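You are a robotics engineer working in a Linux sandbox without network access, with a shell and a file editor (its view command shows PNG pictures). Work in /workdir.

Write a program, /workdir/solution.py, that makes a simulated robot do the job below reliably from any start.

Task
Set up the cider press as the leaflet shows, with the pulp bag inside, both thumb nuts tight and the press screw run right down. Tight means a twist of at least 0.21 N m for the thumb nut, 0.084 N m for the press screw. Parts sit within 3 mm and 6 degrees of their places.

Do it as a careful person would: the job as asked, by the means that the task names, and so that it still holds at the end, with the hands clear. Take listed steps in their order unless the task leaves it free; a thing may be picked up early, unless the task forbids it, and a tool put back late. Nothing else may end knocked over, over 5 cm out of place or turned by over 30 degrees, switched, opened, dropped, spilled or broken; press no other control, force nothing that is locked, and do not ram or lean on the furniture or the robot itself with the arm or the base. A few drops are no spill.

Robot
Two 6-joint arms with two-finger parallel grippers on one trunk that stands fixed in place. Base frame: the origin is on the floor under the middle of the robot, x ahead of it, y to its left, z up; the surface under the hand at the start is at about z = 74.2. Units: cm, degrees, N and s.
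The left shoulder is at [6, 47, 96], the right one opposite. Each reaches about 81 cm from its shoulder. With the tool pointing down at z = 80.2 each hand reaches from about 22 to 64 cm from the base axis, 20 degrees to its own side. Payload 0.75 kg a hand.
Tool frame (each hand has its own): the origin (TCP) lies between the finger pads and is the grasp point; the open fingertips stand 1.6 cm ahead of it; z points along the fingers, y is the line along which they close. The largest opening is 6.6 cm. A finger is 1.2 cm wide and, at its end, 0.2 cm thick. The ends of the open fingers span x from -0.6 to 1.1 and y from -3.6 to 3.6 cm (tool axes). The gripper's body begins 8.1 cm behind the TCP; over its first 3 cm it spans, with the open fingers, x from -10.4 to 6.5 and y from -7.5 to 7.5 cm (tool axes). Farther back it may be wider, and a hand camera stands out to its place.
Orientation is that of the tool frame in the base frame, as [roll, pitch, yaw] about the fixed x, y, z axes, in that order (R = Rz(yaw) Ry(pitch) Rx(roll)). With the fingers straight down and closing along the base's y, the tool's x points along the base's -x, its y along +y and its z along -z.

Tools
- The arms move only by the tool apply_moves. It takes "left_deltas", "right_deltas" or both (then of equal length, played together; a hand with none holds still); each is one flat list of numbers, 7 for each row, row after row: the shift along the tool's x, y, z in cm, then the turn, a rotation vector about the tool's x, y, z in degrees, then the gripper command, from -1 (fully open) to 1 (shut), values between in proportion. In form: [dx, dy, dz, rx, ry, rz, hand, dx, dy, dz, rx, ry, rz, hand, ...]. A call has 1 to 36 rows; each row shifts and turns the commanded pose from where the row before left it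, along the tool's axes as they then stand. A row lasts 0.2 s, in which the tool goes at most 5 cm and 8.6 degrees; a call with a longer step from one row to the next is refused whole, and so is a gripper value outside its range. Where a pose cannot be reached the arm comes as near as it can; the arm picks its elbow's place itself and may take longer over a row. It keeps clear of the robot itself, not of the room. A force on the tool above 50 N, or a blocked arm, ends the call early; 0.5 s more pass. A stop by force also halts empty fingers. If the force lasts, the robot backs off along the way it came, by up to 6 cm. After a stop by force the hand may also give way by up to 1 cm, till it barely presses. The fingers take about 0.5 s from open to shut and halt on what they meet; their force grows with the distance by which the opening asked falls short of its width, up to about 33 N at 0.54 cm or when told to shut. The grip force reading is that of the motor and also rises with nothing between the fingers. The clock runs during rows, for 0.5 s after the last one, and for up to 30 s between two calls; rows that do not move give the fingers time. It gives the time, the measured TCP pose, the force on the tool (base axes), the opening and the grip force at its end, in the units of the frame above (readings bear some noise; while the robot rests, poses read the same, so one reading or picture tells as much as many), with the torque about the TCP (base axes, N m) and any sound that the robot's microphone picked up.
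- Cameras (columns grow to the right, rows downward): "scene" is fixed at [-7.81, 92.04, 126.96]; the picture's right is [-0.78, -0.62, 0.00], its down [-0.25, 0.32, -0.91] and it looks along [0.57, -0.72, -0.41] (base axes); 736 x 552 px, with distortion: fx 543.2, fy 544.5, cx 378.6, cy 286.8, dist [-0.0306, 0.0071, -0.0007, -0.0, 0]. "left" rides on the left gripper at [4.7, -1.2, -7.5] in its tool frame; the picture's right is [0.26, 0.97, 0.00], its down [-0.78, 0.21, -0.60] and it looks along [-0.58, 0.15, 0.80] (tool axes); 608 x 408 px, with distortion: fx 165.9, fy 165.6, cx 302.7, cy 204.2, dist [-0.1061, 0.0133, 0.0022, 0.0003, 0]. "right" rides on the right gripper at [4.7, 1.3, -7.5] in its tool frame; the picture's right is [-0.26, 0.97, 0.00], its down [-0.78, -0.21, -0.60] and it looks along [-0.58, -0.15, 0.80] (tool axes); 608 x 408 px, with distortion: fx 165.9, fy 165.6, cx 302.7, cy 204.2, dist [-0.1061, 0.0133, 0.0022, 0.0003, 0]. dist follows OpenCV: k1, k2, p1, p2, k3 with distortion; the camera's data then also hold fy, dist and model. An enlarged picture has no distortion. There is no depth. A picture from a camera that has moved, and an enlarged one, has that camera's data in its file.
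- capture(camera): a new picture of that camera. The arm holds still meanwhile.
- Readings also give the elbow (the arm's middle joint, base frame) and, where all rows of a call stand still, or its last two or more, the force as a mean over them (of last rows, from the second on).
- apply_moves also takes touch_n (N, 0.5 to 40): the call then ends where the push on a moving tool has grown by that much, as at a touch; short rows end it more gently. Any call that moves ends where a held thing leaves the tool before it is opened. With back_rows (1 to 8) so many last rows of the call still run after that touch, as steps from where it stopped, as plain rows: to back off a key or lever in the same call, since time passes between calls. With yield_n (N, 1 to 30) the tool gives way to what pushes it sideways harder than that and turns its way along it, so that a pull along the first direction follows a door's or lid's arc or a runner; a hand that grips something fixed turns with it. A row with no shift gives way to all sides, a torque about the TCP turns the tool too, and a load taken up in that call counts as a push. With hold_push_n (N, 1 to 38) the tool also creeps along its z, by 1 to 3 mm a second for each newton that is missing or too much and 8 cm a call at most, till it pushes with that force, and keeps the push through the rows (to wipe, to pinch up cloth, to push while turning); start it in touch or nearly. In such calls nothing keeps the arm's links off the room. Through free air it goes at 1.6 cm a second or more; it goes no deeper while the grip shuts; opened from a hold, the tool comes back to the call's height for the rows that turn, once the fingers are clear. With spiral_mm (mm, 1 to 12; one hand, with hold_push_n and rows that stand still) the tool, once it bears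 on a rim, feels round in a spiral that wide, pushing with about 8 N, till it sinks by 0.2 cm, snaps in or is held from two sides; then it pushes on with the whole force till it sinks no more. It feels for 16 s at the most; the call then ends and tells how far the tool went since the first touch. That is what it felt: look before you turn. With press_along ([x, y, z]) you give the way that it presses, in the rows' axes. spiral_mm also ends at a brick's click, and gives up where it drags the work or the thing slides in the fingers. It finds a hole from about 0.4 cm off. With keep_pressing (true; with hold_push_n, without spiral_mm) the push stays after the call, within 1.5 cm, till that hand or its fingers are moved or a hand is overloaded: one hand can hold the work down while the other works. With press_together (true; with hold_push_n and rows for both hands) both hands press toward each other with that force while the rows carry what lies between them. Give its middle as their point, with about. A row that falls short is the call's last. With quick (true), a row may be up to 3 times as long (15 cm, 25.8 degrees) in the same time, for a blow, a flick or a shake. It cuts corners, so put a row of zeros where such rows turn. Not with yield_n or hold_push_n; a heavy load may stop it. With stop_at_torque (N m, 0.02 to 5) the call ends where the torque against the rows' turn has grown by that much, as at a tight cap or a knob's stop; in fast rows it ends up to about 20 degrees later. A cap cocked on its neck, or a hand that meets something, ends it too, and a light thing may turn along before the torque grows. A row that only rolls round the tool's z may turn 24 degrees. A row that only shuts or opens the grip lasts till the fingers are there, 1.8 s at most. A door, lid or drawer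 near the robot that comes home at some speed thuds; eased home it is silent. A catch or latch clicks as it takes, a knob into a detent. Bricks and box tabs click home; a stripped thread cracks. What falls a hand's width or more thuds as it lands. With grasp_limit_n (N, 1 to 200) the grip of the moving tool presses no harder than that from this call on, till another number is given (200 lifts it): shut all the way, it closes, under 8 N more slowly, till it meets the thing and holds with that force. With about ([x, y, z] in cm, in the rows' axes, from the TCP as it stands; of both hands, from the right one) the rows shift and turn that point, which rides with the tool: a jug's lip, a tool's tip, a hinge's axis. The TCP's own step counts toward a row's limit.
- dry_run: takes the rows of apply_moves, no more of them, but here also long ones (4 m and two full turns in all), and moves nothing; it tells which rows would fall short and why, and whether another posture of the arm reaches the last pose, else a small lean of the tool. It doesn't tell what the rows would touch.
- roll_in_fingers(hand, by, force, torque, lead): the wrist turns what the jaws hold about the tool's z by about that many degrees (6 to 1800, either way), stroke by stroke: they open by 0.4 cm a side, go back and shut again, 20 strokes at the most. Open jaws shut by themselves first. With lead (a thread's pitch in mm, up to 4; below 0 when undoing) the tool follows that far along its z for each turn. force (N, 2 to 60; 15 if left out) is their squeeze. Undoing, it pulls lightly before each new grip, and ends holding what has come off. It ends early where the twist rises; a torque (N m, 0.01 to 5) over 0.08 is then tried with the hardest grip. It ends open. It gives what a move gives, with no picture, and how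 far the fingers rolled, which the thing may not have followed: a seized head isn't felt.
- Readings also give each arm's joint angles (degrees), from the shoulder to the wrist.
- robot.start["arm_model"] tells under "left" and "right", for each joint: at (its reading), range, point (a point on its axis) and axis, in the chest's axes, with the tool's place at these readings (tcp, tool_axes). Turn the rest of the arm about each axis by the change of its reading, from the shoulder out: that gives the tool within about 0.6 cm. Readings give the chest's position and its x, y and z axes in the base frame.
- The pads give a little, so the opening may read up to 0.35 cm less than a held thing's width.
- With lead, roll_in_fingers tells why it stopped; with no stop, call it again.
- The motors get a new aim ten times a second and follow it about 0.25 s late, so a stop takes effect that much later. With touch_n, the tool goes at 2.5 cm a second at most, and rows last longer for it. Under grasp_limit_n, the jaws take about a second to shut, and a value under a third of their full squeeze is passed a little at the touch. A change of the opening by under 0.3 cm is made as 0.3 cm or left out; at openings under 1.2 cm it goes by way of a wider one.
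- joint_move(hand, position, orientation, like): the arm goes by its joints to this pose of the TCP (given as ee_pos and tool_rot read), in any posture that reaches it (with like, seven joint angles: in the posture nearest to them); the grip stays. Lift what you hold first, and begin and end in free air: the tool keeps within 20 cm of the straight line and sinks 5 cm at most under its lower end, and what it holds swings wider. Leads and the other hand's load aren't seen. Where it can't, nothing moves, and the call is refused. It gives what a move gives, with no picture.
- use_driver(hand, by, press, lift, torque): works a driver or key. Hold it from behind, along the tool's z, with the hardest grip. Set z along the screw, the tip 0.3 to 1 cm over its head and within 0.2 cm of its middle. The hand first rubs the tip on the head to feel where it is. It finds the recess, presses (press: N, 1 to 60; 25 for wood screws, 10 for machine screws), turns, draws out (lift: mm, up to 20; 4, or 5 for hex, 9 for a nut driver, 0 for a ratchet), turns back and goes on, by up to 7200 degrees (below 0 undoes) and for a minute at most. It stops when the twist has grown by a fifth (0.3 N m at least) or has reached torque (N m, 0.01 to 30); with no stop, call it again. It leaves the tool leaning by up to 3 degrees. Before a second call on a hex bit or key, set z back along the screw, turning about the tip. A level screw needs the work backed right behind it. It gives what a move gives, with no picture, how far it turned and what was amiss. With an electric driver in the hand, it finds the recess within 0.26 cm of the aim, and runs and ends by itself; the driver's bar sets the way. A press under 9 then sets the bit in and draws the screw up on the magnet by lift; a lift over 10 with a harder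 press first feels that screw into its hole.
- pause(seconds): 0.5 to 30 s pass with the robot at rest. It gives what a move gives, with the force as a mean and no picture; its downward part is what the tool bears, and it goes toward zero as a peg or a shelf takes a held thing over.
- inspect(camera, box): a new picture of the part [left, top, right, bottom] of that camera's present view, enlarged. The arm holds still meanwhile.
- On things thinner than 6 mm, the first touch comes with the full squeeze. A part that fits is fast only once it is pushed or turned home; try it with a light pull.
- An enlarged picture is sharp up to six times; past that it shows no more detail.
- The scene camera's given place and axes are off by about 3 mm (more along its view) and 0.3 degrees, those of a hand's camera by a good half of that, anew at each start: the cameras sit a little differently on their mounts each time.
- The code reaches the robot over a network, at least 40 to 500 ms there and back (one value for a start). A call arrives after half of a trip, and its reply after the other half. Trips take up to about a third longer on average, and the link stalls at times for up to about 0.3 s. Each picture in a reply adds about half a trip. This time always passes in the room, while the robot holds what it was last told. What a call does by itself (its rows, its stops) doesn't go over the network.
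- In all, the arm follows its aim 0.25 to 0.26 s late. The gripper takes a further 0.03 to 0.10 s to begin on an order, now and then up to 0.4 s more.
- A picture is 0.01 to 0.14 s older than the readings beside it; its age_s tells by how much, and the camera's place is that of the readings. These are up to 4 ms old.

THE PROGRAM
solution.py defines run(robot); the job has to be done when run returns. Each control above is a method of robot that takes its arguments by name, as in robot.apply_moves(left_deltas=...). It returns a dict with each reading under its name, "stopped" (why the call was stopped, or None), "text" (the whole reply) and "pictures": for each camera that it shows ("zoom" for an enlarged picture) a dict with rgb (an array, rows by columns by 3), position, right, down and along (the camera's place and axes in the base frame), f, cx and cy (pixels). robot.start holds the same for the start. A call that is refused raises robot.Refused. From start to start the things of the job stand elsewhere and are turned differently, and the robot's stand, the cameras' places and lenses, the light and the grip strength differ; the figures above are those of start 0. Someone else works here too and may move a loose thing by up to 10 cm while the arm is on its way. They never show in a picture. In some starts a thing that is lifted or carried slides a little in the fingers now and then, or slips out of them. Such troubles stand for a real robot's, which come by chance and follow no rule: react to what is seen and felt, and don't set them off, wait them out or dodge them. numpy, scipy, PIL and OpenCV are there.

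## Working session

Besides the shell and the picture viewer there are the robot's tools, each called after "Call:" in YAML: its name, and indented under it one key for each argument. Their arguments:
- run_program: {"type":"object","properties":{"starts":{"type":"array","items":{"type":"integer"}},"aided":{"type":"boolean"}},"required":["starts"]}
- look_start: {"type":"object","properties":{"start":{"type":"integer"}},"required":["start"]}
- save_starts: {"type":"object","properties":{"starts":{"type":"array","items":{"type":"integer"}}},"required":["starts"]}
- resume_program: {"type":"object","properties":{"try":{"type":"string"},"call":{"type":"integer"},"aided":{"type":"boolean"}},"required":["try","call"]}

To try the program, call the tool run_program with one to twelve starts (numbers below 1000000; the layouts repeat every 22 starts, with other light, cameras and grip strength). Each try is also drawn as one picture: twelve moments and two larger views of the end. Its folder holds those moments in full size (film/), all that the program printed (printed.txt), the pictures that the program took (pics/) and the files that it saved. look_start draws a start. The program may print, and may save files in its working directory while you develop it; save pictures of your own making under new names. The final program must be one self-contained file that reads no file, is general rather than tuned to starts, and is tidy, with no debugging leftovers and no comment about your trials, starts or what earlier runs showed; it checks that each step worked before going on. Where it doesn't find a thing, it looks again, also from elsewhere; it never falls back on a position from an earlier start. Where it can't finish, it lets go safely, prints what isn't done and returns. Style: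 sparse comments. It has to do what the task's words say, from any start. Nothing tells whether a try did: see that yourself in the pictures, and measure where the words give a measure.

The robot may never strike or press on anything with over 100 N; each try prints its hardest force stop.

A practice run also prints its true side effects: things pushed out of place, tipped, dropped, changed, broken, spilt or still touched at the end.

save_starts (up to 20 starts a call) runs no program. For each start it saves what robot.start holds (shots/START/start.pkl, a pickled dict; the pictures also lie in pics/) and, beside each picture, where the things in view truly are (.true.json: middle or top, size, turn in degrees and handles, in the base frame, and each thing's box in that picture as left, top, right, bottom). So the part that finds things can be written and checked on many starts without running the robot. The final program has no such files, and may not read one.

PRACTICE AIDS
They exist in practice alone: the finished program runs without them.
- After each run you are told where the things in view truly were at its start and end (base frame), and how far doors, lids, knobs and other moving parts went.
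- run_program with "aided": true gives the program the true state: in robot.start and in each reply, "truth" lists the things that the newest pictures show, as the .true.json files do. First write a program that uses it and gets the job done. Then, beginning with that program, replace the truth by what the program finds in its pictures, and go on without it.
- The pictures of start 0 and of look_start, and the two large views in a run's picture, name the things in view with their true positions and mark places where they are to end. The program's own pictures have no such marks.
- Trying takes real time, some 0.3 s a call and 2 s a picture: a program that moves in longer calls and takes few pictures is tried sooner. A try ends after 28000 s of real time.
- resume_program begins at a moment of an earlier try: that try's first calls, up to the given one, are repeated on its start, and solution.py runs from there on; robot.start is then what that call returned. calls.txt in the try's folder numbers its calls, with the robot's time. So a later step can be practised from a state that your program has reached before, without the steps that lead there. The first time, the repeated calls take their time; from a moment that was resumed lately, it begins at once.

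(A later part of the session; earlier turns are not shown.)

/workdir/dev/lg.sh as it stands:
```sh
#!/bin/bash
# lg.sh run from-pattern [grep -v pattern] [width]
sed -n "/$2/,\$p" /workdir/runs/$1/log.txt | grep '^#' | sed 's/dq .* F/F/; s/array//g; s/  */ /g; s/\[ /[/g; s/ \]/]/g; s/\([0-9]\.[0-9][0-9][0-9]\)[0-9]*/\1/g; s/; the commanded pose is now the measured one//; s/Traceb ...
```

```bash
cd /workdir && cat src/i_hands.py | tail -c +29001; cat src/d_parts.py src/e_belief.py
```

```text
# ---------------------------------------------------------------- the kit, for a beam 26 cm long

POST, POST_TOP, STUD_TOP, RING, RING_TOP, POCKET_FLOOR = 11.11, 16.0, 18.72, 5.327, 4.76, 2.62
STAVE_LENGTH, HOOP_HEIGHT, PLATE_HEIGHT, BEAM_HEIGHT, NUT_HEIGHT, SCREW_LENGTH = 11.55, 1.86, 2.77, 1.5, 1.35, 9.6
POCKETS = [frame(rz(108 + 36 * k), RING * bearing(18 + 36 * k)) for k in range(10)]
SLOTS = [shift(5.4 * (k // 2 - 2), 3.84 * (-1) ** k, 1.0) for k in range(10)]


def base_solids():
    def wall(z0, z1, material, mouths=(), **kw):
        inner = Prism(circle(4.704, 10)[:, :2], z0 - 1, z1 + 1, DARK, traced=False)
        return Prism(circle(6.515, 10)[:, :2], z0, z1, material, holes=[inner, *mouths], **kw)

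    throat = RING_TOP - 0.22
    funnel = [(a * (1.293 + e), b * (0.517 + e), throat + e) for a in (-1, 1) for b in (-1, 1) for e in (-0.01, 0.24)]
    top = wall(throat, RING_TOP, SHINY, [Hull(funnel, SHINY, T=T, traced=False) for T in POCKETS])
    top.lines = top.lines[:10] + Prism(circle(4.704, 10)[:, :2], 0, RING_TOP, DARK).lines[:10]
    top.lines += [at(T, line) for T in POCKETS for line in block(1.293, 0.517, 0, throat, HOLE).lines[:4]]
    solids = [top, wall(2, throat, DARK, traced=False),
              Rod(9.293, 3.87, 3.97, DARK, holes=[Rod(9.04, 0, 9, DARK, traced=False)]),
              Rod(9.1, 1.9, 3.87, DARK, holes=[Rod(8.9, 2.3, 9, DARK, traced=False)], traced=False),
              Rod(8.0, 0, 2, DARK, traced=False), block(13.0, 2.257, 0, 1.66, DARK)]
    for side in (-1, 1):
        T = shift(side * POST)
        solids += [Rod(0.677, 2.4, POST_TOP, STEEL, T=T), Rod(0.389, POST_TOP, STUD_TOP, STEEL, T=T),
                   Rod(1.1, 1.66, 2.4, DARK, T=T, traced=False),
                   block(1.3, 1.2, 2.1, 3.8, UNKNOWN, T=shift(y=side * 10.2), traced=False)]
    return solids


def stave_solids():
    shaft, core = block(1.252, 0.482, 0.22, STAVE_LENGTH - 0.22, WOOD), block(1.13, 0.355, 0, STAVE_LENGTH, WOOD)
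    stave = Hull(np.r_[shaft.points, core.points], WOOD, creases=True)
    stave.lines = shaft.lines + core.lines[:8]
    return [stave]


def rack_solids():
    return [block(13.45, 6.0, 0, 1.03, RACK)] + [block(13.45, 1.22, 1.03, 2.6, RACK, T=shift(y=y)) for y in (-3.84, 3.84)]


def hoop_solids():
    flange = HOOP_HEIGHT - 0.23
    return [Rod(6.45, flange, HOOP_HEIGHT, STEEL, holes=[Rod(4.85, flange - 0.001, HOOP_HEIGHT + 0.001, STEEL)]),
            Rod(6.45, 0, flange, STEEL, holes=[Rod(6.2, -1, 9, HOLE, traced=False)])]


def bag_solids():
    return [Rod(4.24, 0.4, 8.65, CLOTH), Rod(3.97, 8.65, 9.6, CLOTH), Rod(0.92, 10.25, 10.72, RED),
            Rod(0.78, 9.6, 11.6, CLOTH, traced=False), Rod(1.1, 11.6, 11.87, CLOTH)]


def plate_solids():
    return [Rod(4.63, 0, 0.77, DARK, creases=True), Rod(2.2, 0.77, 2.6, DARK, creases=True),
            Rod(2.03, 2.6, PLATE_HEIGHT, DARK, creases=True)]


def beam_solids():
    holes = [Rod(0.455, -0.001, BEAM_HEIGHT + 0.001, HOLE, T=shift(x)) for x in (-POST, POST)]
    bore = [Rod(0.72, BEAM_HEIGHT, 1.64, HOLE), Rod(0.92, 1.64, 1.841, BRASS, traced=False)]
    return [block(13.0, 1.459, 0, BEAM_HEIGHT, RED, holes=holes, creases=True),
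            Rod(1.33, BEAM_HEIGHT, 1.84, BRASS, holes=bore)]


def nut_solids():
    return [Rod(1.355, 1.25, NUT_HEIGHT, BRASS, holes=[Rod(0.414, 1.249, NUT_HEIGHT + 0.001, HOLE)], creases=True),
            Rod(1.42, 0.1, 1.25, BRASS, holes=[Rod(0.414, 0, 2, HOLE, traced=False)])]


def screw_solids():
    return [Rod(1.34, -1.01, 1.01, RED, creases=True), Rod(1.155, -1.2, 1.2, RED, creases=True),
            Rod(0.6, -SCREW_LENGTH, -1.2, STEEL), Rod(0.385, -4.27, 4.27, STEEL, T=frame(turn([0, 90, 0])))]


def holder_solids():
    return [block(3.21, 3.21, 0, 3.73, RACK, holes=[Rod(0.71, 3.6, 3.731, HOLE)])]


def finger_solids(opening):
    return [Hull((FINGER + [0, opening / 2, 0]) * [1, side, 1], UNKNOWN, traced=False) for side in (1, -1)]


def body_solids():
    far = [(-10.4, -9.6), (-11.6, -12.5), (-7.7, -14.5), (-6.35, -11.4), (-2, -12), (-2, -15)]
    near = [(6.5, -8.5), (5.5, -6.9), (3, -8.5), (3, -11)]
    cameras = [Hull([(x, y, z) for x, z in corners for y in (-2.6, 2.6)], UNKNOWN) for corners in (far, near)]
    return [block(3, 7.5, -11, -7.95, UNKNOWN), block(3, 4, -22, -11, UNKNOWN)] + cameras


def cloud(solids, spacing=1.0):
    """Points spread through the solids, their corners among them."""
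    points = []
    for solid in solids:
        P = at(solid.T, solid.points)
        i, j = np.triu_indices(len(P), 1)
        points += [P] + [P[i] + (P[j] - P[i]) * t for t in np.arange(1, 12) / 12]
    P = np.concatenate(points)
    return P[np.unique(np.round(P / spacing), axis=0, return_index=True)[1]]


def lying(x, y=0, spin=0, height=0.0):
    return frame(turn([x, y, 0]) @ rz(spin), height * UP)


# The ways in which a part may rest on the table, the usual one first.
RESTS = {"stave": [lying(90, height=0.48), lying(0, 90, height=1.25), lying(0)],
         "hoop": [lying(0), lying(180, height=HOOP_HEIGHT)],
         "bag": [lying(0), lying(90, height=4.24)],
         "beam": [lying(0), lying(90, height=1.46), lying(180, height=1.84)],
         "nut": [lying(0), lying(90, height=1.42)],
         "screw": [lying(85, height=1.34)]}
FINGER = np.array([(x, y, z) for xs, ys, z in (((-0.45, 0.9), (0.04, 0.3), 1.65), ((-2.6, 2.9), (0.6, 2.4), -4.6),
                                               ((-2.8, 2.9), (0.7, 2.6), -5.6), ((-2, 2.1), (0.8, 2.8), -8))
                   for x in xs for y in ys])
BODY, OPEN_FINGERS = body_solids(), finger_solids(3)
FINGER_CLOUD, BODY_CLOUD = cloud(finger_solids(0)[:1]), cloud(BODY, 1.5)


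# ---------------------------------------------------------------- what is known

def twists(R, p):
    """Twists about the origin for shifts along the columns of R and turns about them through p."""
    return np.block([[R, np.cross(p, R.T).T * RAD], [np.zeros((3, 3)), R]])


class Belief:
    """A Kalman filter over the arms' errors, the table's height, the kit's scale and the parts' poses."""

    def __init__(self, table):
        self.x, self.P = np.array([table, 1.0]), np.diag([0.8, 0.04]) ** 2
        self.parts, self.arms = [], []

    table = property(lambda self: self.x[0])
    scale = property(lambda self: self.x[1])
    known = property(lambda self: [part for part in self.parts if part.known and getattr(part.parent, "known", True)])

    def grow(self, sigma):
        slot = slice(len(self.x), len(self.x) + len(sigma))
        self.x, self.P = np.pad(self.x, (0, len(sigma))), np.pad(self.P, (0, len(sigma)))
        self.fade(slot, 0, sigma)
        return slot

    def fade(self, slot, keep, sigma):
        self.x[slot] *= keep
        self.P[slot] *= keep
        self.P[:, slot] *= keep
        self.P[slot, slot] += np.diag(np.square(sigma)) * (1 - keep ** 2)

    def placed(self, arm):
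        others = [other for other in self.arms if other is not arm]
        return ([(part.solids, part.pose(), self.scale) for part in self.known]
                + [(arm.jaws() + BODY[:1], arm.pose(), 1)] + [(other.jaws() + BODY, other.pose(), 1) for other in others])

    def trace(self, arm, view, parts):
        view.T = arm.camera()
        placed = self.placed(arm)
        traces = {part: Trace(view, placed, self.known.index(part)) for part in parts}
        return {part: trace for part, trace in traces.items() if len(trace) >= 8}

    def slopes(self, arm, part, trace):
        """The trace's pixels, their slopes in a shift, a turn and the scale, and those seven's in the state."""
        T = part.pose()
        P = at(T, trace.p * self.scale)
        uv, J = trace.view.slopes(P)
        middle = P.mean(0)
        spin = np.cross((P - middle)[:, None], J) * RAD
        growth = J @ (P - T[:3, 3])[:, :, None] / self.scale
        G = twists(np.eye(3), -middle) @ (part.twist() - arm.camera_twist())
        return uv, np.concatenate([J, spin, growth], 2), np.r_[G, np.eye(1, len(self.x), 1)]

    def solve(self, prior, terms):
        G = np.concatenate([G for G, _, _ in terms])
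        H = block_diag(*[H for _, H, _ in terms])
        b = np.concatenate([b for _, _, b in terms])
        gain = self.P @ G.T @ np.linalg.inv(np.eye(len(G)) + H @ G @ self.P @ G.T)
        self.x = prior + gain @ (b + H @ G @ (self.x - prior))
        return self.P - gain @ H @ G @ self.P

    def align(self, arm, view, traces, prior):
        """Shifts each part bodily onto its edges; gives the pixels that its points may still be off."""
        terms, left = [], 1.0
        for part, trace in traces.items():
            _, J, G = self.slopes(arm, part, trace)
            C, mean = G @ self.P @ G.T, J.mean(0)
            rest = np.sqrt(np.einsum("nij,jk,nik->", J - mean, C, J - mean) / len(J) / 2)
            found = trace.best_shift(mean @ C @ mean.T, int(np.clip(0.7 * rest, 1, 6)))
            terms.append((G, mean.T @ mean, mean.T @ found))
            left = max(left, rest)
        self.solve(prior, terms)
        return min(left, 8)

    def term(self, arm, part, trace, sigma):
        uv, J, G = self.slopes(arm, part, trace)
        miss, merit = trace.misses(uv, sigma)
        A = np.einsum("ni,nij->nj", trace.normal, J)
        _, line, count = np.unique(trace.line, return_inverse=True, return_counts=True)
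        noise = 0.3 ** 2 + (0.012 * trace.view.f[0] / trace.far) ** 2
        weight = merit / noise / (1 + count[line] / 4)
        H, b = A.T @ (A * weight[:, None]), A.T @ (miss * weight)
        sight = unit(at(part.pose(), trace.p.mean(0)) - trace.view.T[:3, 3])
        floor = block_diag(0.02 ** 2 * np.eye(3) + 0.12 ** 2 * np.outer(sight, sight), 0.25 ** 2 * np.eye(3), 0.002 ** 2)
        limit = np.linalg.inv(np.eye(7) + H @ floor)
        return G, limit @ H, limit @ b

    def observe(self, arm, view, parts, needed=0.4):
        """Fits the parts to the picture; gives for each the share of its edges that were found."""
        prior, shares = self.x.copy(), dict.fromkeys(parts, 0.0)
        traces = self.trace(arm, view, parts)
        if not traces:
            return shares
        fine = 0.7 + 0.025 * view.f[0] / min(trace.far.mean() for trace in traces.values())
        rough = max(self.align(arm, view, traces, prior), 1.5 * fine)
        for sigmas in ([rough] * 2 + [np.sqrt(rough * fine)] * 3, [1.3 * fine] * 2 + [fine] * 2):
            traces = self.trace(arm, view, parts)
            for trace in traces.values():
                trace.search(int(2.5 * sigmas[0]) + 2)
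            for sigma in sigmas if traces else ():
                view.T = arm.camera()
                P = self.solve(prior, [self.term(arm, part, trace, sigma) for part, trace in traces.items()])
        view.T = arm.camera()
        for part, trace in traces.items():
            shares[part] = trace.share(view.project(at(part.pose(), trace.p * self.scale)), fine)
        found = [part for part in traces if shares[part] >= needed]
        if found and len(found) == len(traces):
            self.P = (P + P.T) / 2
            return shares
        self.x = prior
        return {**shares, **self.observe(arm, view, found, needed)}

    def best_fit(self, arm, view, parts, slot, guesses):
        """Fits the parts from several changes to the slot, or to its last angle, and keeps the best fit."""
        x, P = self.x, self.P
        best = (0.39, x, P)
        for guess in guesses:
            self.x, self.P = x.copy(), P.copy()
            self.x[slot][-np.size(guess):] += guess
            best = max(best, (self.observe(arm, view, parts)[parts[0]], self.x, self.P), key=lambda fit: fit[0])
            if best[0] > 0.85:
                break
        share, self.x, self.P = best
        return share


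class Part:
    """A thing whose pose is held against its parent: a hand, another part or, for None, the table."""

    def __init__(self, belief, name, solids, level=0.0, period=0, two_ended=False, heavy=False):
        self.belief, self.name, self.solids = belief, name, solids
        self.level, self.period, self.two_ended, self.heavy = level, period, two_ended, heavy
        self.points = cloud(solids)
        self.slot = belief.grow(np.zeros(6))
        self.parent, self.start, self.known = None, np.eye(4), False
        belief.parts.append(self)

    def put(self, parent, T, sigma):
        self.parent, self.start, self.known = parent, T, True
        self.belief.fade(self.slot, 0, np.zeros(6))
        self.doubt(sigma)

    def doubt(self, sigma):
        """Widens the pose's spread; in a hand, the part turns about the fingers."""
        A = twists(np.eye(3), -self.start[:3, 3] * (self.parent in self.belief.arms))
        self.belief.P[self.slot, self.slot] += A @ np.diag(np.square(sigma)) @ A.T

    def rests(self):
        return [self.sized(rest) for rest in RESTS.get(self.name, [np.eye(4)])]

    def likes(self, step=0):
        """Turns that leave the part looking the same, or turns about its axis by this step."""
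        ends = [np.eye(4)] + [self.sized(lying(180, height=self.level))] * self.two_ended
        return [end @ frame(rz(a)) for end in ends for a in range(0, 360, step or self.period or 20)]

    def relabel(self, like):
        self.start = self.local() @ like
        self.belief.x[self.slot] = 0

    def local(self):
        return nudge(self.start, self.belief.x[self.slot])

    def ground(self):
        return shift(z=self.belief.table) if self.parent is None else self.parent.pose()

    def pose(self):
        return self.ground() @ self.local()

    def twist(self):
        if self.parent is None:
            J = np.zeros((6, len(self.belief.x)))
            J[2, 0] = 1
        else:
            J = self.parent.twist()
        J[:, self.slot] = twists(self.ground()[:3, :3], self.pose()[:3, 3])
        return J

    def sized(self, T):
        return frame(T[:3, :3], T[:3, 3] * self.belief.scale)

    def point(self, x=0.0, y=0.0, z=0.0):
        return at(self.pose(), np.array([x, y, z]) * self.belief.scale)

    def body(self, T=None):
        return at(self.pose() if T is None else T, self.points * self.belief.scale)

    def distance(self, P, T=None):
        local = at(inv(self.pose() if T is None else T), P) / self.belief.scale
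        box = np.maximum(local - self.points.max(0), self.points.min(0) - local).max(1)
        near = local[box < 5]
        return self.belief.scale * (min(solid.distance(near).min() for solid in self.solids) if len(near) else box.min())
```

```bash
cd /workdir && for s in 0 1 4 6 7 8 10 33; do echo "== $s"; grep -a "tight at\|MISHAP" runs/023_start$s/log.txt | cut -c1-200; done
```

```text
== 0
#911 t1484 tight at 0.21408340813524518
#1000 t1649 tight at -0.036350622617106865
#1113 t1836 tight at 0.20153857857869895
== 1
#702 t1203 MISHAP Trouble('the plate is not where it was') mount:2043>fetch:1804>pick:1585>sight:1573 
#723 t1251 MISHAP Dropped('the plate slipped from the left hand') mount:2044>lower:1646>travel:1246>_follow:2261>follow:843>call:798 
#899 t1575 tight at 0.059861112101749825
#910 t1600 MISHAP Dropped('the nut slipped from the left hand') run_down:2093>lower:1646>travel:1246>_follow:2261>follow:843>call:798 
#1037 t1842 tight at -0.1209337352864317
#1154 t2048 tight at 0.11780836076399837
== 4
#546 t817 MISHAP Trouble('the stave does not go in') fit_stave:2053>mount:2044>lower:1671 
#797 t1218 MISHAP Trouble('the left arm was stopped') mount:2044>lower:1646>travel:1247 best 0.0; start [58. 17. 87.] stave 5.3/0.9 room 30 [-37.  38.  74.  36.  48. -49.]; end [ 35.  12. 104.] hoop 2
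#799 t1228 MISHAP Trouble('the left arm was stopped') recover:2152>free_hands:2149>shift_part:1780>set_down:1674>lower:1646>travel:1247 best -0.0; start [58. 18. 88.] stave 5.0/1.0 room 32 [-20.  28. 
#997 t1575 tight at 0.07156987904496859
#1102 t1761 tight at 0.11361676575520363
#1217 t1940 tight at 0.14538835318085574
== 6
#753 t1431 tight at 0.09651838288726466
#837 t1605 tight at -0.11506163908792288
#951 t1814 tight at 0.10426321073079947
== 7
#171 t303 MISHAP Trouble('the base cannot be brought within reach') make_room:1953>tow:1897>plan_tow:1872 
#174 t311 MISHAP Trouble('the base cannot be brought within reach') make_room:1953>tow:1897>plan_tow:1872 
#177 t319 MISHAP Trouble('the base cannot be brought within reach') make_room:1953>tow:1897>plan_tow:1872 
#180 t326 MISHAP Trouble('the base cannot be brought within reach') make_room:1953>tow:1897>plan_tow:1872 
== 8
#699 t1270 MISHAP Trouble('the nut is not where it was') run_down:2091>fetch:1804>pick:1585>sight:1573 
#865 t1594 tight at 0.04693628842917974
#982 t1826 tight at -0.14572787252930652
#995 t1859 MISHAP Dropped('the screw slipped from the right hand') run_down:2091>fetch:1789>hand_over:1723>travel:1246>_follow:2261>follow:831>_follow:2261>follow:843>call:798 
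#1052 t1980 MISHAP Trouble('the screw is not to be found') recover:2158>find_again:1422 
#1107 t2099 MISHAP Trouble('the screw is not to be found') recover:2158>find_again:1422 
#1152 t2195 MISHAP Trouble('the screw is not to be found') recover:2158>find_again:1422 
== 10
#737 t1463 MISHAP Dropped('the beam slipped from the left hand') mount:2043>fetch:1804>pick:1597>glide:891>_follow:2261>follow:843>call:798 
#1050 t2086 tight at 0.0719349838461909
#1094 t2171 tight at 0.6241509205606732
#1418 t2835 MISHAP Trouble('the screw does not come tight') run_down:2111 
#1437 t2877 MISHAP Trouble('the screw is not where it was') run_down:2097>take_again:2080>sight:1573 
#1479 t2978 MISHAP Trouble('the screw is not to be found') recover:2158>find_again:1422 
#1523 t3076 MISHAP Trouble('the screw is not to be found') recover:2158>find_again:1422 
== 33
#420 t684 MISHAP Dropped('the stave slipped from the right hand') fit_stave:2053>mount:2043>fetch:1789>hand_over:1723>travel:1246>_follow:2261>follow:843>call:798 
#855 t1438 tight at 0.13035363480632256
#981 t1662 tight at -0.10669106563720021
#1130 t1894 tight at 0.018909807170746973
```

```bash
cd /workdir && cat src/f_arm.py; cat dev/harness.py dev/off.py
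```

```text
# ---------------------------------------------------------------- arms

class Arm:
    """Joints, as read: waist, shoulder, elbow, forearm, wrist, roll. Poses are true ones, as far as known."""

    OFFSETS = [1.0, 0.7, 0.8, 2.5, 2.5, 5.0]
    FLEX = [0.04, 0.08, 0.08, 0.12, 0.16, 0.2]
    MOUNT = [0.17] * 3 + [0.2] * 3
    FOOT = [0.35] * 3 + [0.4, 0.4, 0]
    PLAY = np.array([0.2, 0.75, 0.45, 0.15, 0.25, 0.18])
    SAG = np.array([0, -0.45, 0.05, 0, 0, 0])
    GIVE = np.array([0.6, 0.12, 0.24, 0.6, 0.47, 0])

    def __init__(self, robot, belief, side):
        self.robot, self.belief, self.side = robot, belief, side
        model = robot.start["arm_model"][side]
        self.limits = np.delete(model["range"], 2, 0)
        shoulder, elbow, wrist = (np.array(model["point"][k]) for k in (1, 3, 5))
        self.shoulder = shoulder + robot.start["chest position"]
        self.links = norm(elbow - shoulder), norm(wrist - elbow), norm(model["tcp"] - wrist)
        self.bend = model["at"][3] - angle(elbow - shoulder, wrist - elbow)
        self.offsets, self.flex, self.mount, self.foot = map(belief.grow, (self.OFFSETS, self.FLEX, self.MOUNT, self.FOOT))
        self.play = self.PLAY
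        self.read(robot.start)
        self.command, self.way, self.grip, self.held = self.q + self.SAG, np.zeros(6), -1.0, 0.0
        self.wide = View(robot.start["pictures"][side])
        self.lens = inv(self.fk(self.q)) @ self.wide.T
        self.senses = np.sign((np.delete(model["axis"], 2, 0) * self.chain(self.q)[2]).sum(1))
        belief.arms.append(self)

    def chain(self, q):
        upper = rz(q[0]) @ turn([0, q[1] + self.bend, 0])
        fore = upper @ turn([0, q[2] - self.bend, 0]) @ rz(q[3])
        R = fore @ turn([0, q[4], 0]) @ rz(q[5])
        elbow = self.shoulder + self.links[0] * upper[:, 2]
        wrist = elbow + self.links[1] * fore[:, 2]
        return (frame(R, wrist + self.links[2] * R[:, 2]), np.array([self.shoulder] * 2 + [elbow] + [wrist] * 3),
                np.array([UP, upper[:, 1], upper[:, 1], fore[:, 2], fore[:, 1], R[:, 2]]))

    def fk(self, q):
        return self.chain(q)[0]

    def ik(self, T, flipped):
        a, b, c = self.links
        w = T[:3, 3] - c * T[:3, 2] - self.shoulder
        fold = np.arccos(np.clip((w @ w - a * a - b * b) / (2 * a * b), -1, 1))
        lean = angle(w, UP) - np.arctan2(b * np.sin(fold), a + b * np.cos(fold)) / RAD
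        R = (rz(heading(w)) @ turn([0, lean + fold / RAD, 0])).T @ T[:3, :3]
        sign = -1 if flipped else 1
        return np.array([heading(w), lean - self.bend, fold / RAD + self.bend,
                         heading(sign * R[:, 2]), sign * angle(R[:, 2], UP), heading(sign * R[2] * [-1, 1, 0])])

    def error(self):
        return self.belief.x[self.offsets] + self.belief.x[self.flex]

    def seat(self):
        return nudge(shift(*self.shoulder), self.belief.x[self.foot]) @ shift(*-self.shoulder)

    def joints_for(self, T, like=None):
        """Joint angles with the wrist bent the same way as in like, or else the way that leaves more room."""
        flips = (False, True) if like is None else [like[4] < 0]
        return max((wrap(self.ik(inv(self.seat()) @ T, flipped) - self.error()) for flipped in flips),
                   key=lambda q: min(self.room(q) - 10 * (q[4] < 0), 20) + 6 * (q[4] * self.q[4] > 0))

    def room(self, q, wrist=12):
        """Degrees to spare before a joint's end, the straight elbow or the straight wrist."""
        return min((q - self.limits[:, 0]).min(), (self.limits[:, 1] - q).min(), q[2] - self.bend - 16, abs(q[4]) - wrist)

    def pose(self, q=None):
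        return self.seat() @ self.fk((self.q if q is None else q) + self.error())

    def twist(self):
        _, points, hinges = self.chain(self.q + self.error())
        J = np.zeros((6, len(self.belief.x)))
        J[:, self.offsets] = J[:, self.flex] = np.c_[np.cross(points, hinges) * RAD, hinges].T
        J[:, self.foot] = twists(np.eye(3), self.shoulder)
        return J

    def camera(self):
        return self.pose() @ nudge(self.lens, self.belief.x[self.mount])

    def camera_twist(self):
        J = self.twist()
        J[:, self.mount] = twists(self.pose()[:3, :3], self.camera()[:3, 3])
        return J

    def read(self, reply):
        side = self.side
        R = Rotation.from_euler("xyz", reply[side + "_tool_rot"], degrees=True).as_matrix()
        self.q = self.ik(frame(R, reply[side + "_ee_pos"]), reply[side + "_joint angles"][5] < 0)
        self.opening, self.force = reply[side + "_opening"], np.array(reply[side + "_wrist_force"])
        self.torque = -float(R[:, 2] @ reply[side + "_moment"])

    def call(self, control, **arguments):
        before = self.q
        reply = getattr(self.robot, control)(**arguments)
        for arm in self.belief.arms:
            arm.read(reply)
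        self.belief.fade(self.flex, 0.99 * np.exp(-norm(self.q - before) / 60), self.FLEX)
        if reply["stopped"] or "out of reach" in reply["text"]:
            reply["stopped"] = reply["stopped"] or "out of reach"
            self.lose_command()
        for arm in self.belief.arms:
            for part in arm.load():
                if arm.grip > 0.99 and arm.opening < 0.6 * arm.held:
                    part.put(None, shift(z=-self.belief.table) @ part.pose(), np.zeros(6))
                    part.known = False
                    raise Dropped(f"the {part.name} slipped from the {arm.side} hand")
        return reply

    def picture(self, points=None, margin=0.0):
        """A picture, enlarged around the points if there are any."""
        if points is None:
            shot = self.robot.capture(camera=self.side)["pictures"][self.side]
        else:
            self.wide.T = self.camera()
            uv, size = self.wide.project(points), self.wide.size
            low, high = np.clip(uv.min(0) - margin, 0, size), np.clip(uv.max(0) + margin, 0, size)
            half = size / 2 * np.clip(((high - low) / size).max(), 0.17, 1)
            middle = np.clip((low + high) / 2, half, size - half)
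            box = [int(v) for v in np.r_[middle - half, middle + half]]
            shot = self.robot.inspect(camera=self.side, box=box)["pictures"]["zoom"]
        view = View(shot)
        self.q = self.ik(view.T @ inv(self.lens), self.q[4] < 0)
        view.T = self.camera()
        return view

    def rows(self, command):
        A, B = self.fk(self.command), self.fk(command)
        step = inv(A) @ B
        n = int(max(norm(step[:3, 3]) / 4.8, norm(turn_of(step[:3, :3])) / 8.3)) + 1
        if n > 1:
            return [v for c in np.linspace(self.command, command, n + 1)[1:] for v in self.rows(c)]
        self.command = command
        return [float(v) for v in (*step[:3, 3], *turn_of(step[:3, :3]), self.grip)]

    def follow(self, path, free=True, **options):
        """Runs through joint angles, each command leading by the joint's friction."""
        for k in range(1, len(path)):
            if path[k][4] * path[0][4] < 0:
                return self.follow(path[:k]) or self.flip(path[k]) or self.follow(path[k:])
        rows, held, first = [], self.q.copy(), self.way.copy()
        for q in path:
            moves = np.abs(q - held) > np.where((q - held) * self.way > 0, 0, 0.06)
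            way = np.where(moves, np.sign(q - held), self.way)
            turns = way != self.way
            if (self.play * turns).max() > 0.3 and norm(q - held) < 2:
                rows += self.rows(np.where(turns, held + self.SAG + 0.8 * way * self.play, self.command))
            self.way, held = way, np.where(moves, q, held)
            rows += self.rows(np.where(moves, q + self.SAG + way * self.play, self.command))
        start, reply = self.q, None
        for k in range(0, len(rows), 7 * 36):
            reply = self.call("apply_moves", **{self.side + "_deltas": rows[k:k + 7 * 36]}, **options)
            if reply["stopped"]:
                return reply["stopped"]
        if free:
            travel = np.abs(self.q - start)
            over = np.clip((self.q - held) * self.way, -0.3, 0.3) * (first * self.way < 0) * (travel < 8)
            self.play = np.clip(self.play - 0.05 * over, 0.6 * self.PLAY, 1.7 * self.PLAY)
            lead = np.clip(self.command - self.q - self.SAG, -self.play, self.play)
            lead = np.where((self.q - start) * self.way > 0.3, self.way * self.play, lead)
            self.command = self.command + np.minimum(0.6 + travel / 20, 1) * (self.q + self.SAG + lead - self.command)
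        return None

    def flip(self, q):
        """Bends the wrist the other way; rows cannot lead it through its straight position."""
        T, self.command = self.fk(q + self.SAG), q + self.SAG
        return self.call("joint_move", hand=self.side, position=T[:3, 3].tolist(), like=np.insert(q * self.senses, 2, 0).tolist(),
                         orientation=Rotation.from_matrix(T[:3, :3]).as_euler("xyz", degrees=True).tolist())["stopped"]

    def lose_command(self):
        self.command, self.way = self.q + self.SAG, np.zeros(6)

    def eased(self, length):
        """Shares of a way that takes this many rows at full speed, with a soft start and end."""
        length *= 1 + 1.5 * any(part.heavy for part in self.load())
        n = int(np.ceil(length + min(2.5 * np.sqrt(length), 2.5)))
        speed = np.minimum(np.minimum(np.arange(1, n + 1) / 2, np.arange(n, 0, -1) / 3.5), 1)
        return np.cumsum(speed) / speed.sum()

    def line(self, T, speed=3.0, start=None):
        start = self.q if start is None else start
        A = self.pose(start)
        d = gap(A, T)
        return [self.joints_for(nudge(A, t * d), start) for t in self.eased(max(norm(d[:3]), norm(d[3:]) / 2, 1e-3) / speed)]

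    def arc(self, q, start=None):
        start = self.q if start is None else start
        if start[4] * q[4] < 0:
            a, b = (start + np.clip((abs(start[4]) + side) / abs(q[4] - start[4]), 0, 1) * (q - start) for side in (-9, 9))
            return self.arc(a, start) + [b] + self.arc(q, b)
        poses = [self.fk(start + t * (q - start)) for t in np.linspace(0, 1, 6)]
        steps = np.array([gap(A, B) for A, B in zip(poses, poses[1:])])
        length = 5 * max(np.linalg.norm(steps[:, :3], axis=1).max() / 4, np.linalg.norm(steps[:, 3:], axis=1).max() / 7.5)
        return [start + t * (q - start) for t in self.eased(max(length, 1e-3))]

    def glide(self, T, speed=3.0, **options):
        path = self.line(T, speed)
        if np.abs(np.diff([self.q] + path, axis=0)).max() > 60:
            raise Trouble(f"the {self.side} wrist cannot follow")
        return self.follow(path, **options)

    def pulling(self, T, force):
        """The joint angles to ask for so that the hand stands at T while it exerts this force."""
        q = self.joints_for(T)
        tool, points, hinges = self.chain(q)
        return q + self.GIVE * (np.cross(tool[:3, 3] - points, force) * hinges).sum(1) / 100

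    def off(self, T):
        d = gap(self.pose(), T)
        return norm(d[:3]) + 0.1 * norm(d[3:])

    def fingers(self, opening, squeeze=200):
        self.grip = float(np.clip(1 - opening / 3.3, -1, 1))
        self.call("apply_moves", **{self.side + "_deltas": [0] * 6 + [self.grip]}, grasp_limit_n=squeeze)

    def roll(self, to, step=23.5, **options):
        """Turns the last joint alone; tells whether it was stopped."""
        by = to - self.command[5]
        n = int(abs(by) / step) + 1
        self.command, self.way[5] = np.r_[self.command[:5], to], np.sign(by)
        rows = [0, 0, 0, 0, 0, float(by / n), self.grip] * n
        return bool(self.call("apply_moves", **{self.side + "_deltas": rows}, **options)["stopped"])

    def spare(self, T):
        return self.room(self.joints_for(T))

    def stretch(self, point):
        """Centimetres to spare with the hand straight down at this point."""
        return 0.962 * sum(self.links[:2]) - norm(point + self.links[2] * UP - self.shoulder)

    def within(self, T):
        """The pose, drawn toward the shoulder as far as it takes to reach it."""
        inward = unit(flat(self.shoulder - T[:3, 3]))
        for _ in range(25):
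            if self.joints_for(T)[2] - self.bend > 20:
                break
            T = moved(T, inward)
        return T

    def aimed(self, point, tilt, swerve=0.0, roll=0.0):
        """The hand's axes for pointing down at a point, tilted away from the shoulder."""
        return rz(heading(point - self.shoulder) + swerve) @ turn([0, 180 - tilt, 0]) @ rz(swerve + roll)

    def lookout(self, point, distance, tilt=0.0, swerve=0.0, roll=0.0):
        """A pose within reach from which the camera sees the point along the fingers."""
        for more in range(0, 50, 5):
            R = self.aimed(point, tilt + more, swerve, roll)
            T = frame(R, point - distance * R[:, 2] - R @ self.lens[:3, 3])
            if self.spare(T) > 5:
                break
        return self.within(T)

    def load(self):
        return [part for part in self.belief.known if part.parent is self]

    def jaws(self):
        return finger_solids(self.opening + 0.14 * (self.grip > 0.99))

    def shape(self, opening=None):
        """Points of the hand and, unless an opening is given, of what it holds; in its own frame."""
        spread = [0, (self.opening if opening is None else opening) / 2, 0]
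        return np.concatenate([FINGER_CLOUD + spread, (FINGER_CLOUD + spread) * [1, -1, 1], BODY_CLOUD]
                              + [part.body(part.local()) for part in self.load() if opening is None])

    def distance(self, P):
        T, points, hinges = self.chain(self.q + self.error())
        P = at(inv(self.seat()), P)
        along = np.clip((P - points[2]) @ hinges[3], 0, self.links[1])
        forearm = np.linalg.norm(P - points[2] - along[:, None] * hinges[3], axis=1).min() - 4
        local = at(inv(T), P)
        return min(forearm, *(solid.distance(local).min() for solid in self.jaws() + BODY))


# ================================================================ DEV HARNESS
import sys, os, pickle, time, io
sys.path.insert(0, '/workdir/dev')
import dbg
cv2.setNumThreads(1)
np.set_printoptions(precision=2, suppress=True, linewidth=200)
class _P(pickle.Pickler):
    def persistent_id(s, o):
        if isinstance(o, type) and globals().get(o.__name__) is o and o.__module__ == View.__module__: return ('c', o.__name__)
        if isinstance(o, Rec) or getattr(o, 'is_robot', False) is True: return ('r', '')
class _U(pickle.Unpickler):
    robot = None
    def persistent_load(s, p): return globals()[p[1]] if p[0] == 'c' else s.robot
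def dump(o, path):
    with open(path, 'wb') as f: _P(f).dump(o)
def load(path, robot=None):
    u = _U(open(path, 'rb')); u.robot = robot; return u.load()
_vi = View.__init__
def _vinit(s, picture): _vi(s, picture); s.pic = picture
def _vset(s, st): _vinit(s, st[0]); s.__dict__.update(st[1])
View.__init__ = _vinit; View.__setstate__ = _vset
View.__getstate__ = lambda s: (s.pic, {k: v for k, v in s.__dict__.items() if k not in ('pic', 'rgb', 'smooth', 'gx', 'gy', 'maps')})
class Rec:
    n = 0; t = 0; truth = None; stage = ''
    def __init__(s, robot): s.r = robot; s.start = robot.start; s.Refused = robot.Refused; s.log = open('replies.txt', 'w'); s.t0 = time.time()
    def __getattr__(s, name):
        def f(**k):
            Rec.n += 1
            try: r = getattr(s.r, name)(**k)
            except s.Refused as e: print('REFUSED', Rec.n, name, e); raise
            Rec.t = r.get('time', Rec.t); Rec.truth = r.get('truth', Rec.truth); Rec.last = r
            notes = [l for l in r['text'].split('\n') if l and not l.startswith(('stops so far', 'time', 'left_', 'right_', 'chest', 'left joints', 'right joints', 'truth', 'picture', 'Picture'))] if name not in ('capture', 'inspect') else []
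            if notes: log('  !', name, ' | '.join(notes)[:400])
            return r
        return f
_logf = None
def log(*a):
    global _logf
    if _logf is None: _logf = open('log.txt', 'w') if os.getcwd().startswith('/workdir/runs') else sys.stdout
    if a[0] == 'tight way': a = (*a, why2(sys._getframe(1).f_locals))
    if a[0] == 'MISHAP':
        import traceback
        a = ('MISHAP', repr(a[1]), '>'.join('%s:%d' % (x.name, x.lineno) for x in traceback.extract_tb(a[1].__traceback__)[1:]), why(a[1]))
        if SAVE: dump(sys._getframe(1).f_locals['self'], 'mh_%04d.pkl' % Rec.n)
    print('#%d t%.0f' % (Rec.n, Rec.t), *a, file=_logf, flush=True)
_obs = Belief.observe; _depth = [0]; SAVE = os.getcwd().startswith('/workdir/runs'); _k = [0]
def _observe(s, arm, view, parts, *a, **k):
    if _depth[0] or not parts: return _obs(s, arm, view, parts, *a, **k)
    _k[0] += 1; tag = 'ob/%04d_%03d' % (Rec.n, _k[0])
    if SAVE: os.makedirs('ob', exist_ok=True); dump((s, arm, view, parts, a, k), tag + '.pkl')
    pre = {p: inv(arm.pose()) @ p.pose() for p in parts}; R = arm.pose()[:3, :3]
    _depth[0] += 1
    try: r = _obs(s, arm, view, parts, *a, **k)
    finally: _depth[0] -= 1
    def d(p):
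        g = gap(pre[p], inv(arm.pose()) @ p.pose()); return np.r_[R @ g[:3], R @ g[3:]]
    log('  ob', _k[0], arm.side[0], 'f%d' % view.f[0], *['%s %.2f %s%s' % (p.name, r[p], d(p), terr(p)) for p in parts])
    if SAVE:
        im = dbg.overlay(view, s.trace(arm, view, parts).values(), 1.5)
        cv2.putText(im, ' '.join('%s %.2f' % (p.name, r[p]) for p in parts), (4, 18), 0, .6, (0, 0, 255), 2); cv2.imwrite(tag + '.jpg', im)
    return r
Belief.observe = _observe
_fol = Arm.follow; MOVES = []
def _follow(s, path, free=True, **o):
    q0, c0, w0 = s.q.copy(), s.command.copy(), s.way.copy()
    plan = DROPS.get(Rec.stage)
    if plan and s.load() and s.grip == 1 and free and norm(gap(s.pose(), s.pose(path[-1]))[:3]) > 2.9:
        plan[0] -= 1
        if plan[0] <= 0:
            _fol(s, path[:max(1, int(len(path) * (1 + plan.pop(0))))]); part = s.load()[0]
            log('INJECT', part.name, part.body().mean(0) - s.belief.table * UP)
            s.fingers(min(s.held + 2, 6.6)); s.fingers(0); return 'still held'
    r = _fol(s, path, free, **o)
    e = gap(s.pose(path[-1]), s.pose())
    log('mv', s.side[0], len(path), s.pose()[:3, 3], 'err', e[:3], 'dq', path[-1] - q0, 'qerr', s.q - path[-1], 'F', s.force.round(0), r or '')
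    if SAVE:
        with open('moves.pkl', 'ab') as f: pickle.dump(dict(side=s.side, q0=q0, c0=c0, w0=w0, path=np.array(path), q=s.q, way=s.way, play=s.play, free=free, F=s.force), f)
    return r
Arm.follow = _follow
def terr(p):
    P = np.concatenate([at(s.T, s.points) for s in p.solids]); c = p.point(*(P.min(0) + P.max(0)) / 2); ts = tru(p.name)
    if not ts: return ''
    t = min(ts, key=lambda t: norm(t[0] - c)); m = t[0]
    if p.name == 'base': m = m + 0.79 * p.belief.scale * bearing(t[1] + 90)
    return ' TE%s tilt %s/%.0f' % (c - m, t[2], angle(p.pose()[:3, 2], UP)) if norm(m - c) < 12 else ''
def tru(name):
    return [(np.array(t['centre']), t['yaw'], t['tilt']) for t in Rec.truth or [] if name in t['name']]
NAMES = ['cal', 'kit', 'tow'] + ['s%d' % k for k in range(10)] + ['hoop', 'bag', 'plate', 'beam', 'nut0', 'nut1', 'screw', 'end']
SKIP, LAST, DROPS = (), 'end', {}
_search = Bench.search
def _guesses(s, part, sights, *a, _g=Bench.guesses):
    if SAVE: dump((s, part, sights, a, Rec.truth), 'gs_%04d_%s.pkl' % (Rec.n, part.name))
    return _g(s, part, sights, *a)
Bench.guesses = _guesses
def _trial(s, arm, part, T, sights, _t=Bench.trial, seen=[0]):
    if SAVE and seen[0] != Rec.n: seen[0] = Rec.n; dump((s, arm, part, T, sights, Rec.truth), 'tr_%04d_%s.pkl' % (Rec.n, part.name))
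    _depth[0] += 1
    try: r = _t(s, arm, part, T, sights)
    finally: _depth[0] -= 1
    log('     ', terr(part)); return r
Bench.trial = _trial
def run(robot):
    fresh = robot.start['time'] < 0.01; robot = Rec(robot); first = 0
    if fresh: J = Job(robot)
    else:
        f, *rest = open('/workdir/dev/resume.txt').read().split(); J = load(f, robot); J.__class__ = Job
        _, n, stage = os.path.basename(f)[:-4].split('_'); Rec.n = int(n)
        first = NAMES.index(rest[0]) if rest else NAMES.index(stage) + 1
        if 'PATCH' in globals(): PATCH(J)
    for name, step in list(zip(NAMES, J.steps()))[first:NAMES.index(LAST) + 1]:
        if name in SKIP: continue
        Rec.stage = name
        ok = J.persist(*step[1:], **({'tries': TRIES} if 'TRIES' in globals() else {}))
        log('STAGE', name, ok, 'cpu %.0f' % time.process_time()); dump(J, 'cp_%04d_%s.pkl' % (Rec.n, name if ok else 'fail'))
        if not ok: print('FAILED', name); break
def why(e):
    tb = e.__traceback__
    while tb.tb_next: tb = tb.tb_next
    L = tb.tb_frame.f_locals
    return why2(L) if tb.tb_frame.f_code.co_name == 'travel' else ''
def why2(L):
    J, arm = L['self'], L['arm']
    def who(T):
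        P = at(T, arm.shape()); c = min([(t.distance(P), getattr(t, 'name', 'arm')) for t in J.belief.parts + [J.other(arm)] if getattr(t, 'known', 1) and getattr(t, 'parent', 0) is not arm], key=lambda c: c[0])
        return '%s %s %.1f/%.1f room %.0f' % (T[:3, 3].round(0), c[1], c[0], J.clearance(arm, T), arm.spare(T))
    s = 'best %.1f\n start %s %s\n end %s %s' % (L['best'][0], who(L['ends'][0][0]), arm.q.round(0), who(L['T']), arm.joints_for(L['T']).round(0))
    if L['best'][1]: s += '\n mid ' + who(min(map(arm.pose, L['best'][1]), key=lambda T: J.clearance(arm, T))) + ' minroom %.0f' % min(map(arm.room, L['best'][1]))
    return s.replace('\n', ';')
import sys; sys.path.insert(0,'/workdir/dev')
from dbg import *
exec(source()+open('/workdir/dev/harness.py').read())
```

```bash
cd /workdir && dev/lg.sh 023_start10 'STAGE nut0' 'close_in\| mv \|  ob ' 210 | head -70
```

```text
#1050 t2086 STAGE nut0 True cpu 107
#1050 t2086 fetch nut left -1.414 False
#1052 t2093 ob 327 l f856 nut 0.96 [-0.04 0.03 0.04 0.13 0.24 -0.03] TE[-0.38 -0.22 0.18] tilt 0/0
#1055 t2098 ob 328 l f783 nut 0.98 [-0.02 -0.01 -0.01 0.04 0.13 -0.02] TE[-0.38 -0.24 0.18] tilt 0/1
#1058 t2103 grip nut 2.87 3.035
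#1061 t2114 ob 329 l f704 nut 0.93 [-0.02 0.01 -0.01 -0.14 0.13 -0.22] TE[-0.29 -0.38 -0.09] tilt 1/1 base 0.78 [0.03 0.14 0.09 0.01 -0.06 0.01] TE[-0.19 -0.25 -0.13] tilt 0/0 beam 0.93 [0.02 0.14 0.1 0.07 -0.0
#1064 t2118 ob 330 l f772 nut 0.91 [0. -0. -0.01 -0.05 -0.09 -0.2] TE[-0.25 -0.31 0.03] tilt 1/0 base 0.00 [0. 0.03 0.02 0.01 0.01 0.03] TE[-0.19 -0.23 -0.11] tilt 0/0 beam 0.96 [0.01 0.03 0.02 0.04 0.02 0.02] 
#1072 t2132 lower nut 0 0.248 0.6 [-0.03 0. -0. 0.15 0.35 -0.09] [-3.3 1. 14.6]
#1076 t2140 rim 0.489 [-1.3 -0.6 15.5]
#1078 t2142 ob 331 l f734 nut 0.87 [-0.16 0.19 0.16 7.34 4.94 -0.21] TE[-0.28 -0.25 -0.16] tilt 10/9 base 0.91 [0. 0.03 0.03 -0.01 -0.03 -0.02] TE[-0.19 -0.2 -0.1] tilt 0/0 beam 0.97 [0. 0.03 0.03 0.01 -0. -0.0
#1081 t2147 ob 332 l f783 nut 0.86 [0.02 0.01 0.06 1.1 -0.01 -0.42] TE[-0.31 -0.33 -0.14] tilt 2/1 base 0.92 [0.04 -0.05 0.02 -0.06 -0.01 0.08] TE[-0.18 -0.22 -0.1] tilt 0/0 beam 0.92 [0.04 -0.04 0.02 -0.05 -0.
#1085 t2154 lower nut 1 0.143 0.6 [0. 0.01 -0. 0.4 -0.1 -0.1] [-4.4 2.4 14.8]
#1085 t2154 seated nut 0.143 [0. 0.01 -0. 0.4 -0.1 -0.1] [-4.4 2.4 14.8]
#1086 t2161 ! apply_moves stopped in row 22 (left hand): the torque grew by the amount asked
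#1086 t2161 stroke nut 0 True 77.295 0.021 2.99 [3. -1.5 4.] [41.43 27.32 93.66]
#1088 t2164 probe 1.940 77.355 0.305
#1089 t2165 probe 2.308 77.587 0.335
#1090 t2166 probe 2.230 78.265 0.353
#1094 t2171 ob 333 l f768 nut 0.99 [0.03 0.03 0.58 0.33 -0.51 -0.36] TE[-0.22 -0.26 -0.1] tilt 0/0 beam 0.97 [-0.04 0.09 0.07 0.14 -0.2 -0.37] TE[-0.28 -0.11 0.27] tilt 180/0 base 0.86 [-0.01 0.14 0.07 0.17 -0.
#1094 t2171 tight at 0.624
#1094 t2171 STAGE nut1 True cpu 110
#1094 t2171 fetch screw right -1.926 False
#1097 t2178 ob 334 r f529 screw 0.77 [0. 0.16 -0.06 0.59 0.01 0.36]
#1100 t2183 ob 335 r f497 screw 0.81 [0.03 0.02 -0.02 0.18 0.15 0.38]
#1103 t2188 grip screw 0.82 0.837
#1109 t2208 ob 336 l f483 screw 0.88 [0.11 -0.09 -0.05 -0.77 -1.35 0.48]
#1112 t2212 ob 337 l f444 screw 0.87 [-0.01 -0.01 -0.01 -0.01 -0.04 0.2]
#1116 t2220 grip screw 2.77 2.805
#1124 t2243 ob 338 l f384 screw 0.84 [0.01 -0. -0.06 0.05 -0.25 -0.38] base 0.92 [0.07 -0.16 -0.01 -0.05 0.19 0.07] TE[-0.06 -0.28 -0.03] tilt 0/0 beam 0.41 [0.12 -0.14 -0.01 -0.02 0.32 0.07] TE[-0.11 -0.22 0.2
#1127 t2247 ob 339 l f383 screw 0.80 [-0. 0. -0.01 0.14 -0.09 0.1] base 0.98 [-0.02 -0. -0.02 0.01 0.02 -0.01] TE[-0.07 -0.28 -0.04] tilt 0/0 beam 0.37 [-0.01 -0. -0.02 0.01 0.02 -0.01] TE[-0.12 -0.23 0.28] til
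#1130 t2254 lower screw 0 0.315 0.6 [-0.07 0.09 0. 0.59 0.21 -0.] [1.7 -0.5 11.1]
#1134 t2261 rim 0.324 [1. -1.9 11.3]
#1136 t2263 ob 340 l f382 screw 0.77 [-0.02 0.02 -0.03 1.77 0.67 -0.69] base 0.92 [-0.01 -0.02 -0.03 0.02 0.07 -0.01] TE[-0.04 -0.31 -0.05] tilt 0/0 beam 0.30 [0.01 -0.03 -0.03 0.02 0.06 -0.01] TE[-0.09 -0.26 0
#1140 t2270 ob 341 l f384 screw 0.76 [-0. 0. -0. -0.11 0.02 -0.23] base 0.94 [-0.03 0.05 -0.01 0.03 0.05 -0.04] TE[-0.03 -0.29 -0.05] tilt 0/0 beam 0.38 [-0.01 0.04 -0.01 0.03 0.05 -0.04] TE[-0.08 -0.24 0.27] t
#1148 t2284 lower screw 1 -0.078 0.6 [-0.02 0.06 -0. 0.23 0.27 -0.12] [2.9 -3.3 -0.9]
#1148 t2284 seated screw -0.078 [-0.02 0.06 -0. 0.23 0.27 -0.12] [2.9 -3.3 -0.9]
#1149 t2290 stroke screw 0 False 154.631 0.021 2.79 [3.3 -2. -2.1] [39.89 15.72 102.02]
#1153 t2296 ob 342 l f404 screw 0.72 [-0.36 0.17 -0.88 -0.34 -1.51 -12.48] beam 0.53 [-0.2 0.08 -0.08 -0.22 -0.23 0.01] TE[-0.33 -0.08 0.17] tilt 180/1 base 0.89 [-0.16 0.02 -0.13 -0.23 -0.21 0.04] TE[-0.27 -0.
#1153 t2296 height [-0.02 -0.1 25.76] 0.005
#1156 t2303 grip screw 2.79 2.809
#1158 t2308 stroke screw 1 False 154.692 0.003 2.81 [-0.1 -0.4 4.9] [39.49 15.78 101.13]
#1162 t2315 ob 343 l f404 screw 0.93 [0.01 -0.1 -0.43 0.72 -0.15 1.05] beam 0.55 [0.07 -0.1 -0.01 0.07 -0.06 -0.04] TE[-0.28 -0.18 0.17] tilt 180/0 base 0.84 [0.07 -0.09 -0.04 0.03 -0.04 -0.02] TE[-0.23 -0.23 -
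#1162 t2315 height [-0. -0.04 25.34] 0.006
#1165 t2321 grip screw 2.79 2.810
#1167 t2327 stroke screw 2 False 154.519 0.039 2.81 [2.2 -2.9 10.1] [39.7 15.67 100.73]
#1171 t2334 ob 344 l f395 screw 0.97 [0.02 -0.02 -0.09 0.64 0.02 0.44] beam 0.46 [0.03 -0.01 0.03 0.04 -0.01 0.02] TE[-0.24 -0.19 0.2] tilt 180/0 base 0.87 [0.02 -0.01 0.02 0. 0.02 0.02] TE[-0.2 -0.25 -0.19] ti
#1171 t2334 height [0.01 -0.01 25.2] 0.011
#1174 t2339 grip screw 2.79 2.810
#1176 t2345 stroke screw 3 False 154.381 0.040 2.81 [-1.3 0.4 4.2] [39.86 15.69 100.49]
#1180 t2352 ob 345 l f393 screw 0.96 [0.01 0.09 0.04 -0.2 0.44 0.12] beam 0.59 [-0.01 0.06 0.06 -0.07 0.08 -0.01] TE[-0.21 -0.11 0.23] tilt 180/0 base 0.89 [-0.03 0.03 0.05 -0.1 0.09 -0.01] TE[-0.18 -0.18 -0.16
#1180 t2352 height [-0.01 -0. 25.18] 0.016
#1183 t2358 grip screw 2.79 2.811
#1185 t2364 stroke screw 4 False 154.656 0.020 2.82 [1.9 -0.9 2.4] [39.71 15.75 100.61]
#1189 t2370 ob 346 l f405 screw 0.97 [-0.02 -0.09 -0.07 0.53 -0.22 -1.33] beam 0.57 [-0.02 -0.05 0.01 0.03 0.01 -0.01] TE[-0.21 -0.15 0.24] tilt 180/0 base 0.79 [-0.03 -0.06 0. 0. 0.04 -0.01] TE[-0.18 -0.23 -0.
#1189 t2370 height [0.02 -0. 25.13] 0.017
#1192 t2376 grip screw 2.79 2.811
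#1194 t2381 stroke screw 5 False 154.376 0.020 2.81 [-2. 1.4 4.1] [39.76 15.67 100.62]
#1198 t2388 ob 347 l f393 screw 0.97 [-0.01 -0.02 0.05 0.6 -0.11 0.68] beam 0.58 [-0.02 0. 0.03 0.03 0.02 -0.01] TE[-0.22 -0.16 0.26] tilt 180/0 base 0.88 [-0.03 -0. 0.03 0. 0.03 -0.01] TE[-0.19 -0.23 -0.14] ti
#1198 t2388 height [0.01 0.01 25.12] 0.018
#1201 t2394 grip screw 2.79 2.811
#1203 t2399 stroke screw 6 False 154.802 0.000 2.81 [1.1 -2. 1.5] [39.66 15.84 100.64]
#1207 t2406 ob 348 l f400 screw 0.97 [-0.06 0. -0.15 0.3 -0.66 -0.49] beam 0.60 [-0.04 0. -0.03 0.07 -0.01 0.] TE[-0.26 -0.17 0.24] tilt 180/0 base 0.82 [-0.04 0.02 -0.04 0.05 -0.01 0.01] TE[-0.23 -0.24 -0.16] 
#1207 t2406 height [-0.01 -0.01 25.03] 0.025
#1210 t2412 grip screw 2.79 2.812
#1212 t2417 stroke screw 7 False 154.772 0.010 2.81 [1.3 -0.6 0.7] [39.58 15.79 100.48]
#1216 t2423 ob 349 l f405 screw 0.97 [0.02 -0.01 0.05 0.42 -0.3 0.06] beam 0.58 [0. -0. -0. 0.07 0.04 -0.01] TE[-0.24 -0.19 0.25] tilt 180/0 base 0.83 [-0.01 0.01 -0. 0.06 0.03 -0.01] TE[-0.21 -0.27 -0.15] tilt
#1216 t2423 height [-0.01 0.01 25.09] 0.020
#1219 t2429 grip screw 2.79 2.811
#1221 t2435 stroke screw 8 False 154.472 -0.012 2.81 [0.5 -0.5 6.5] [39.85 15.61 100.35]
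#1225 t2442 ob 350 l f391 screw 0.95 [0.03 0.04 0.11 -0.04 0.23 0.41] beam 0.50 [0.01 0.03 0.04 0.01 0.01 0.01] TE[-0.22 -0.17 0.27] tilt 180/0 base 0.86 [0.01 0.03 0.04 -0.02 0.02 0.02] TE[-0.19 -0.24 -0.13] t
```

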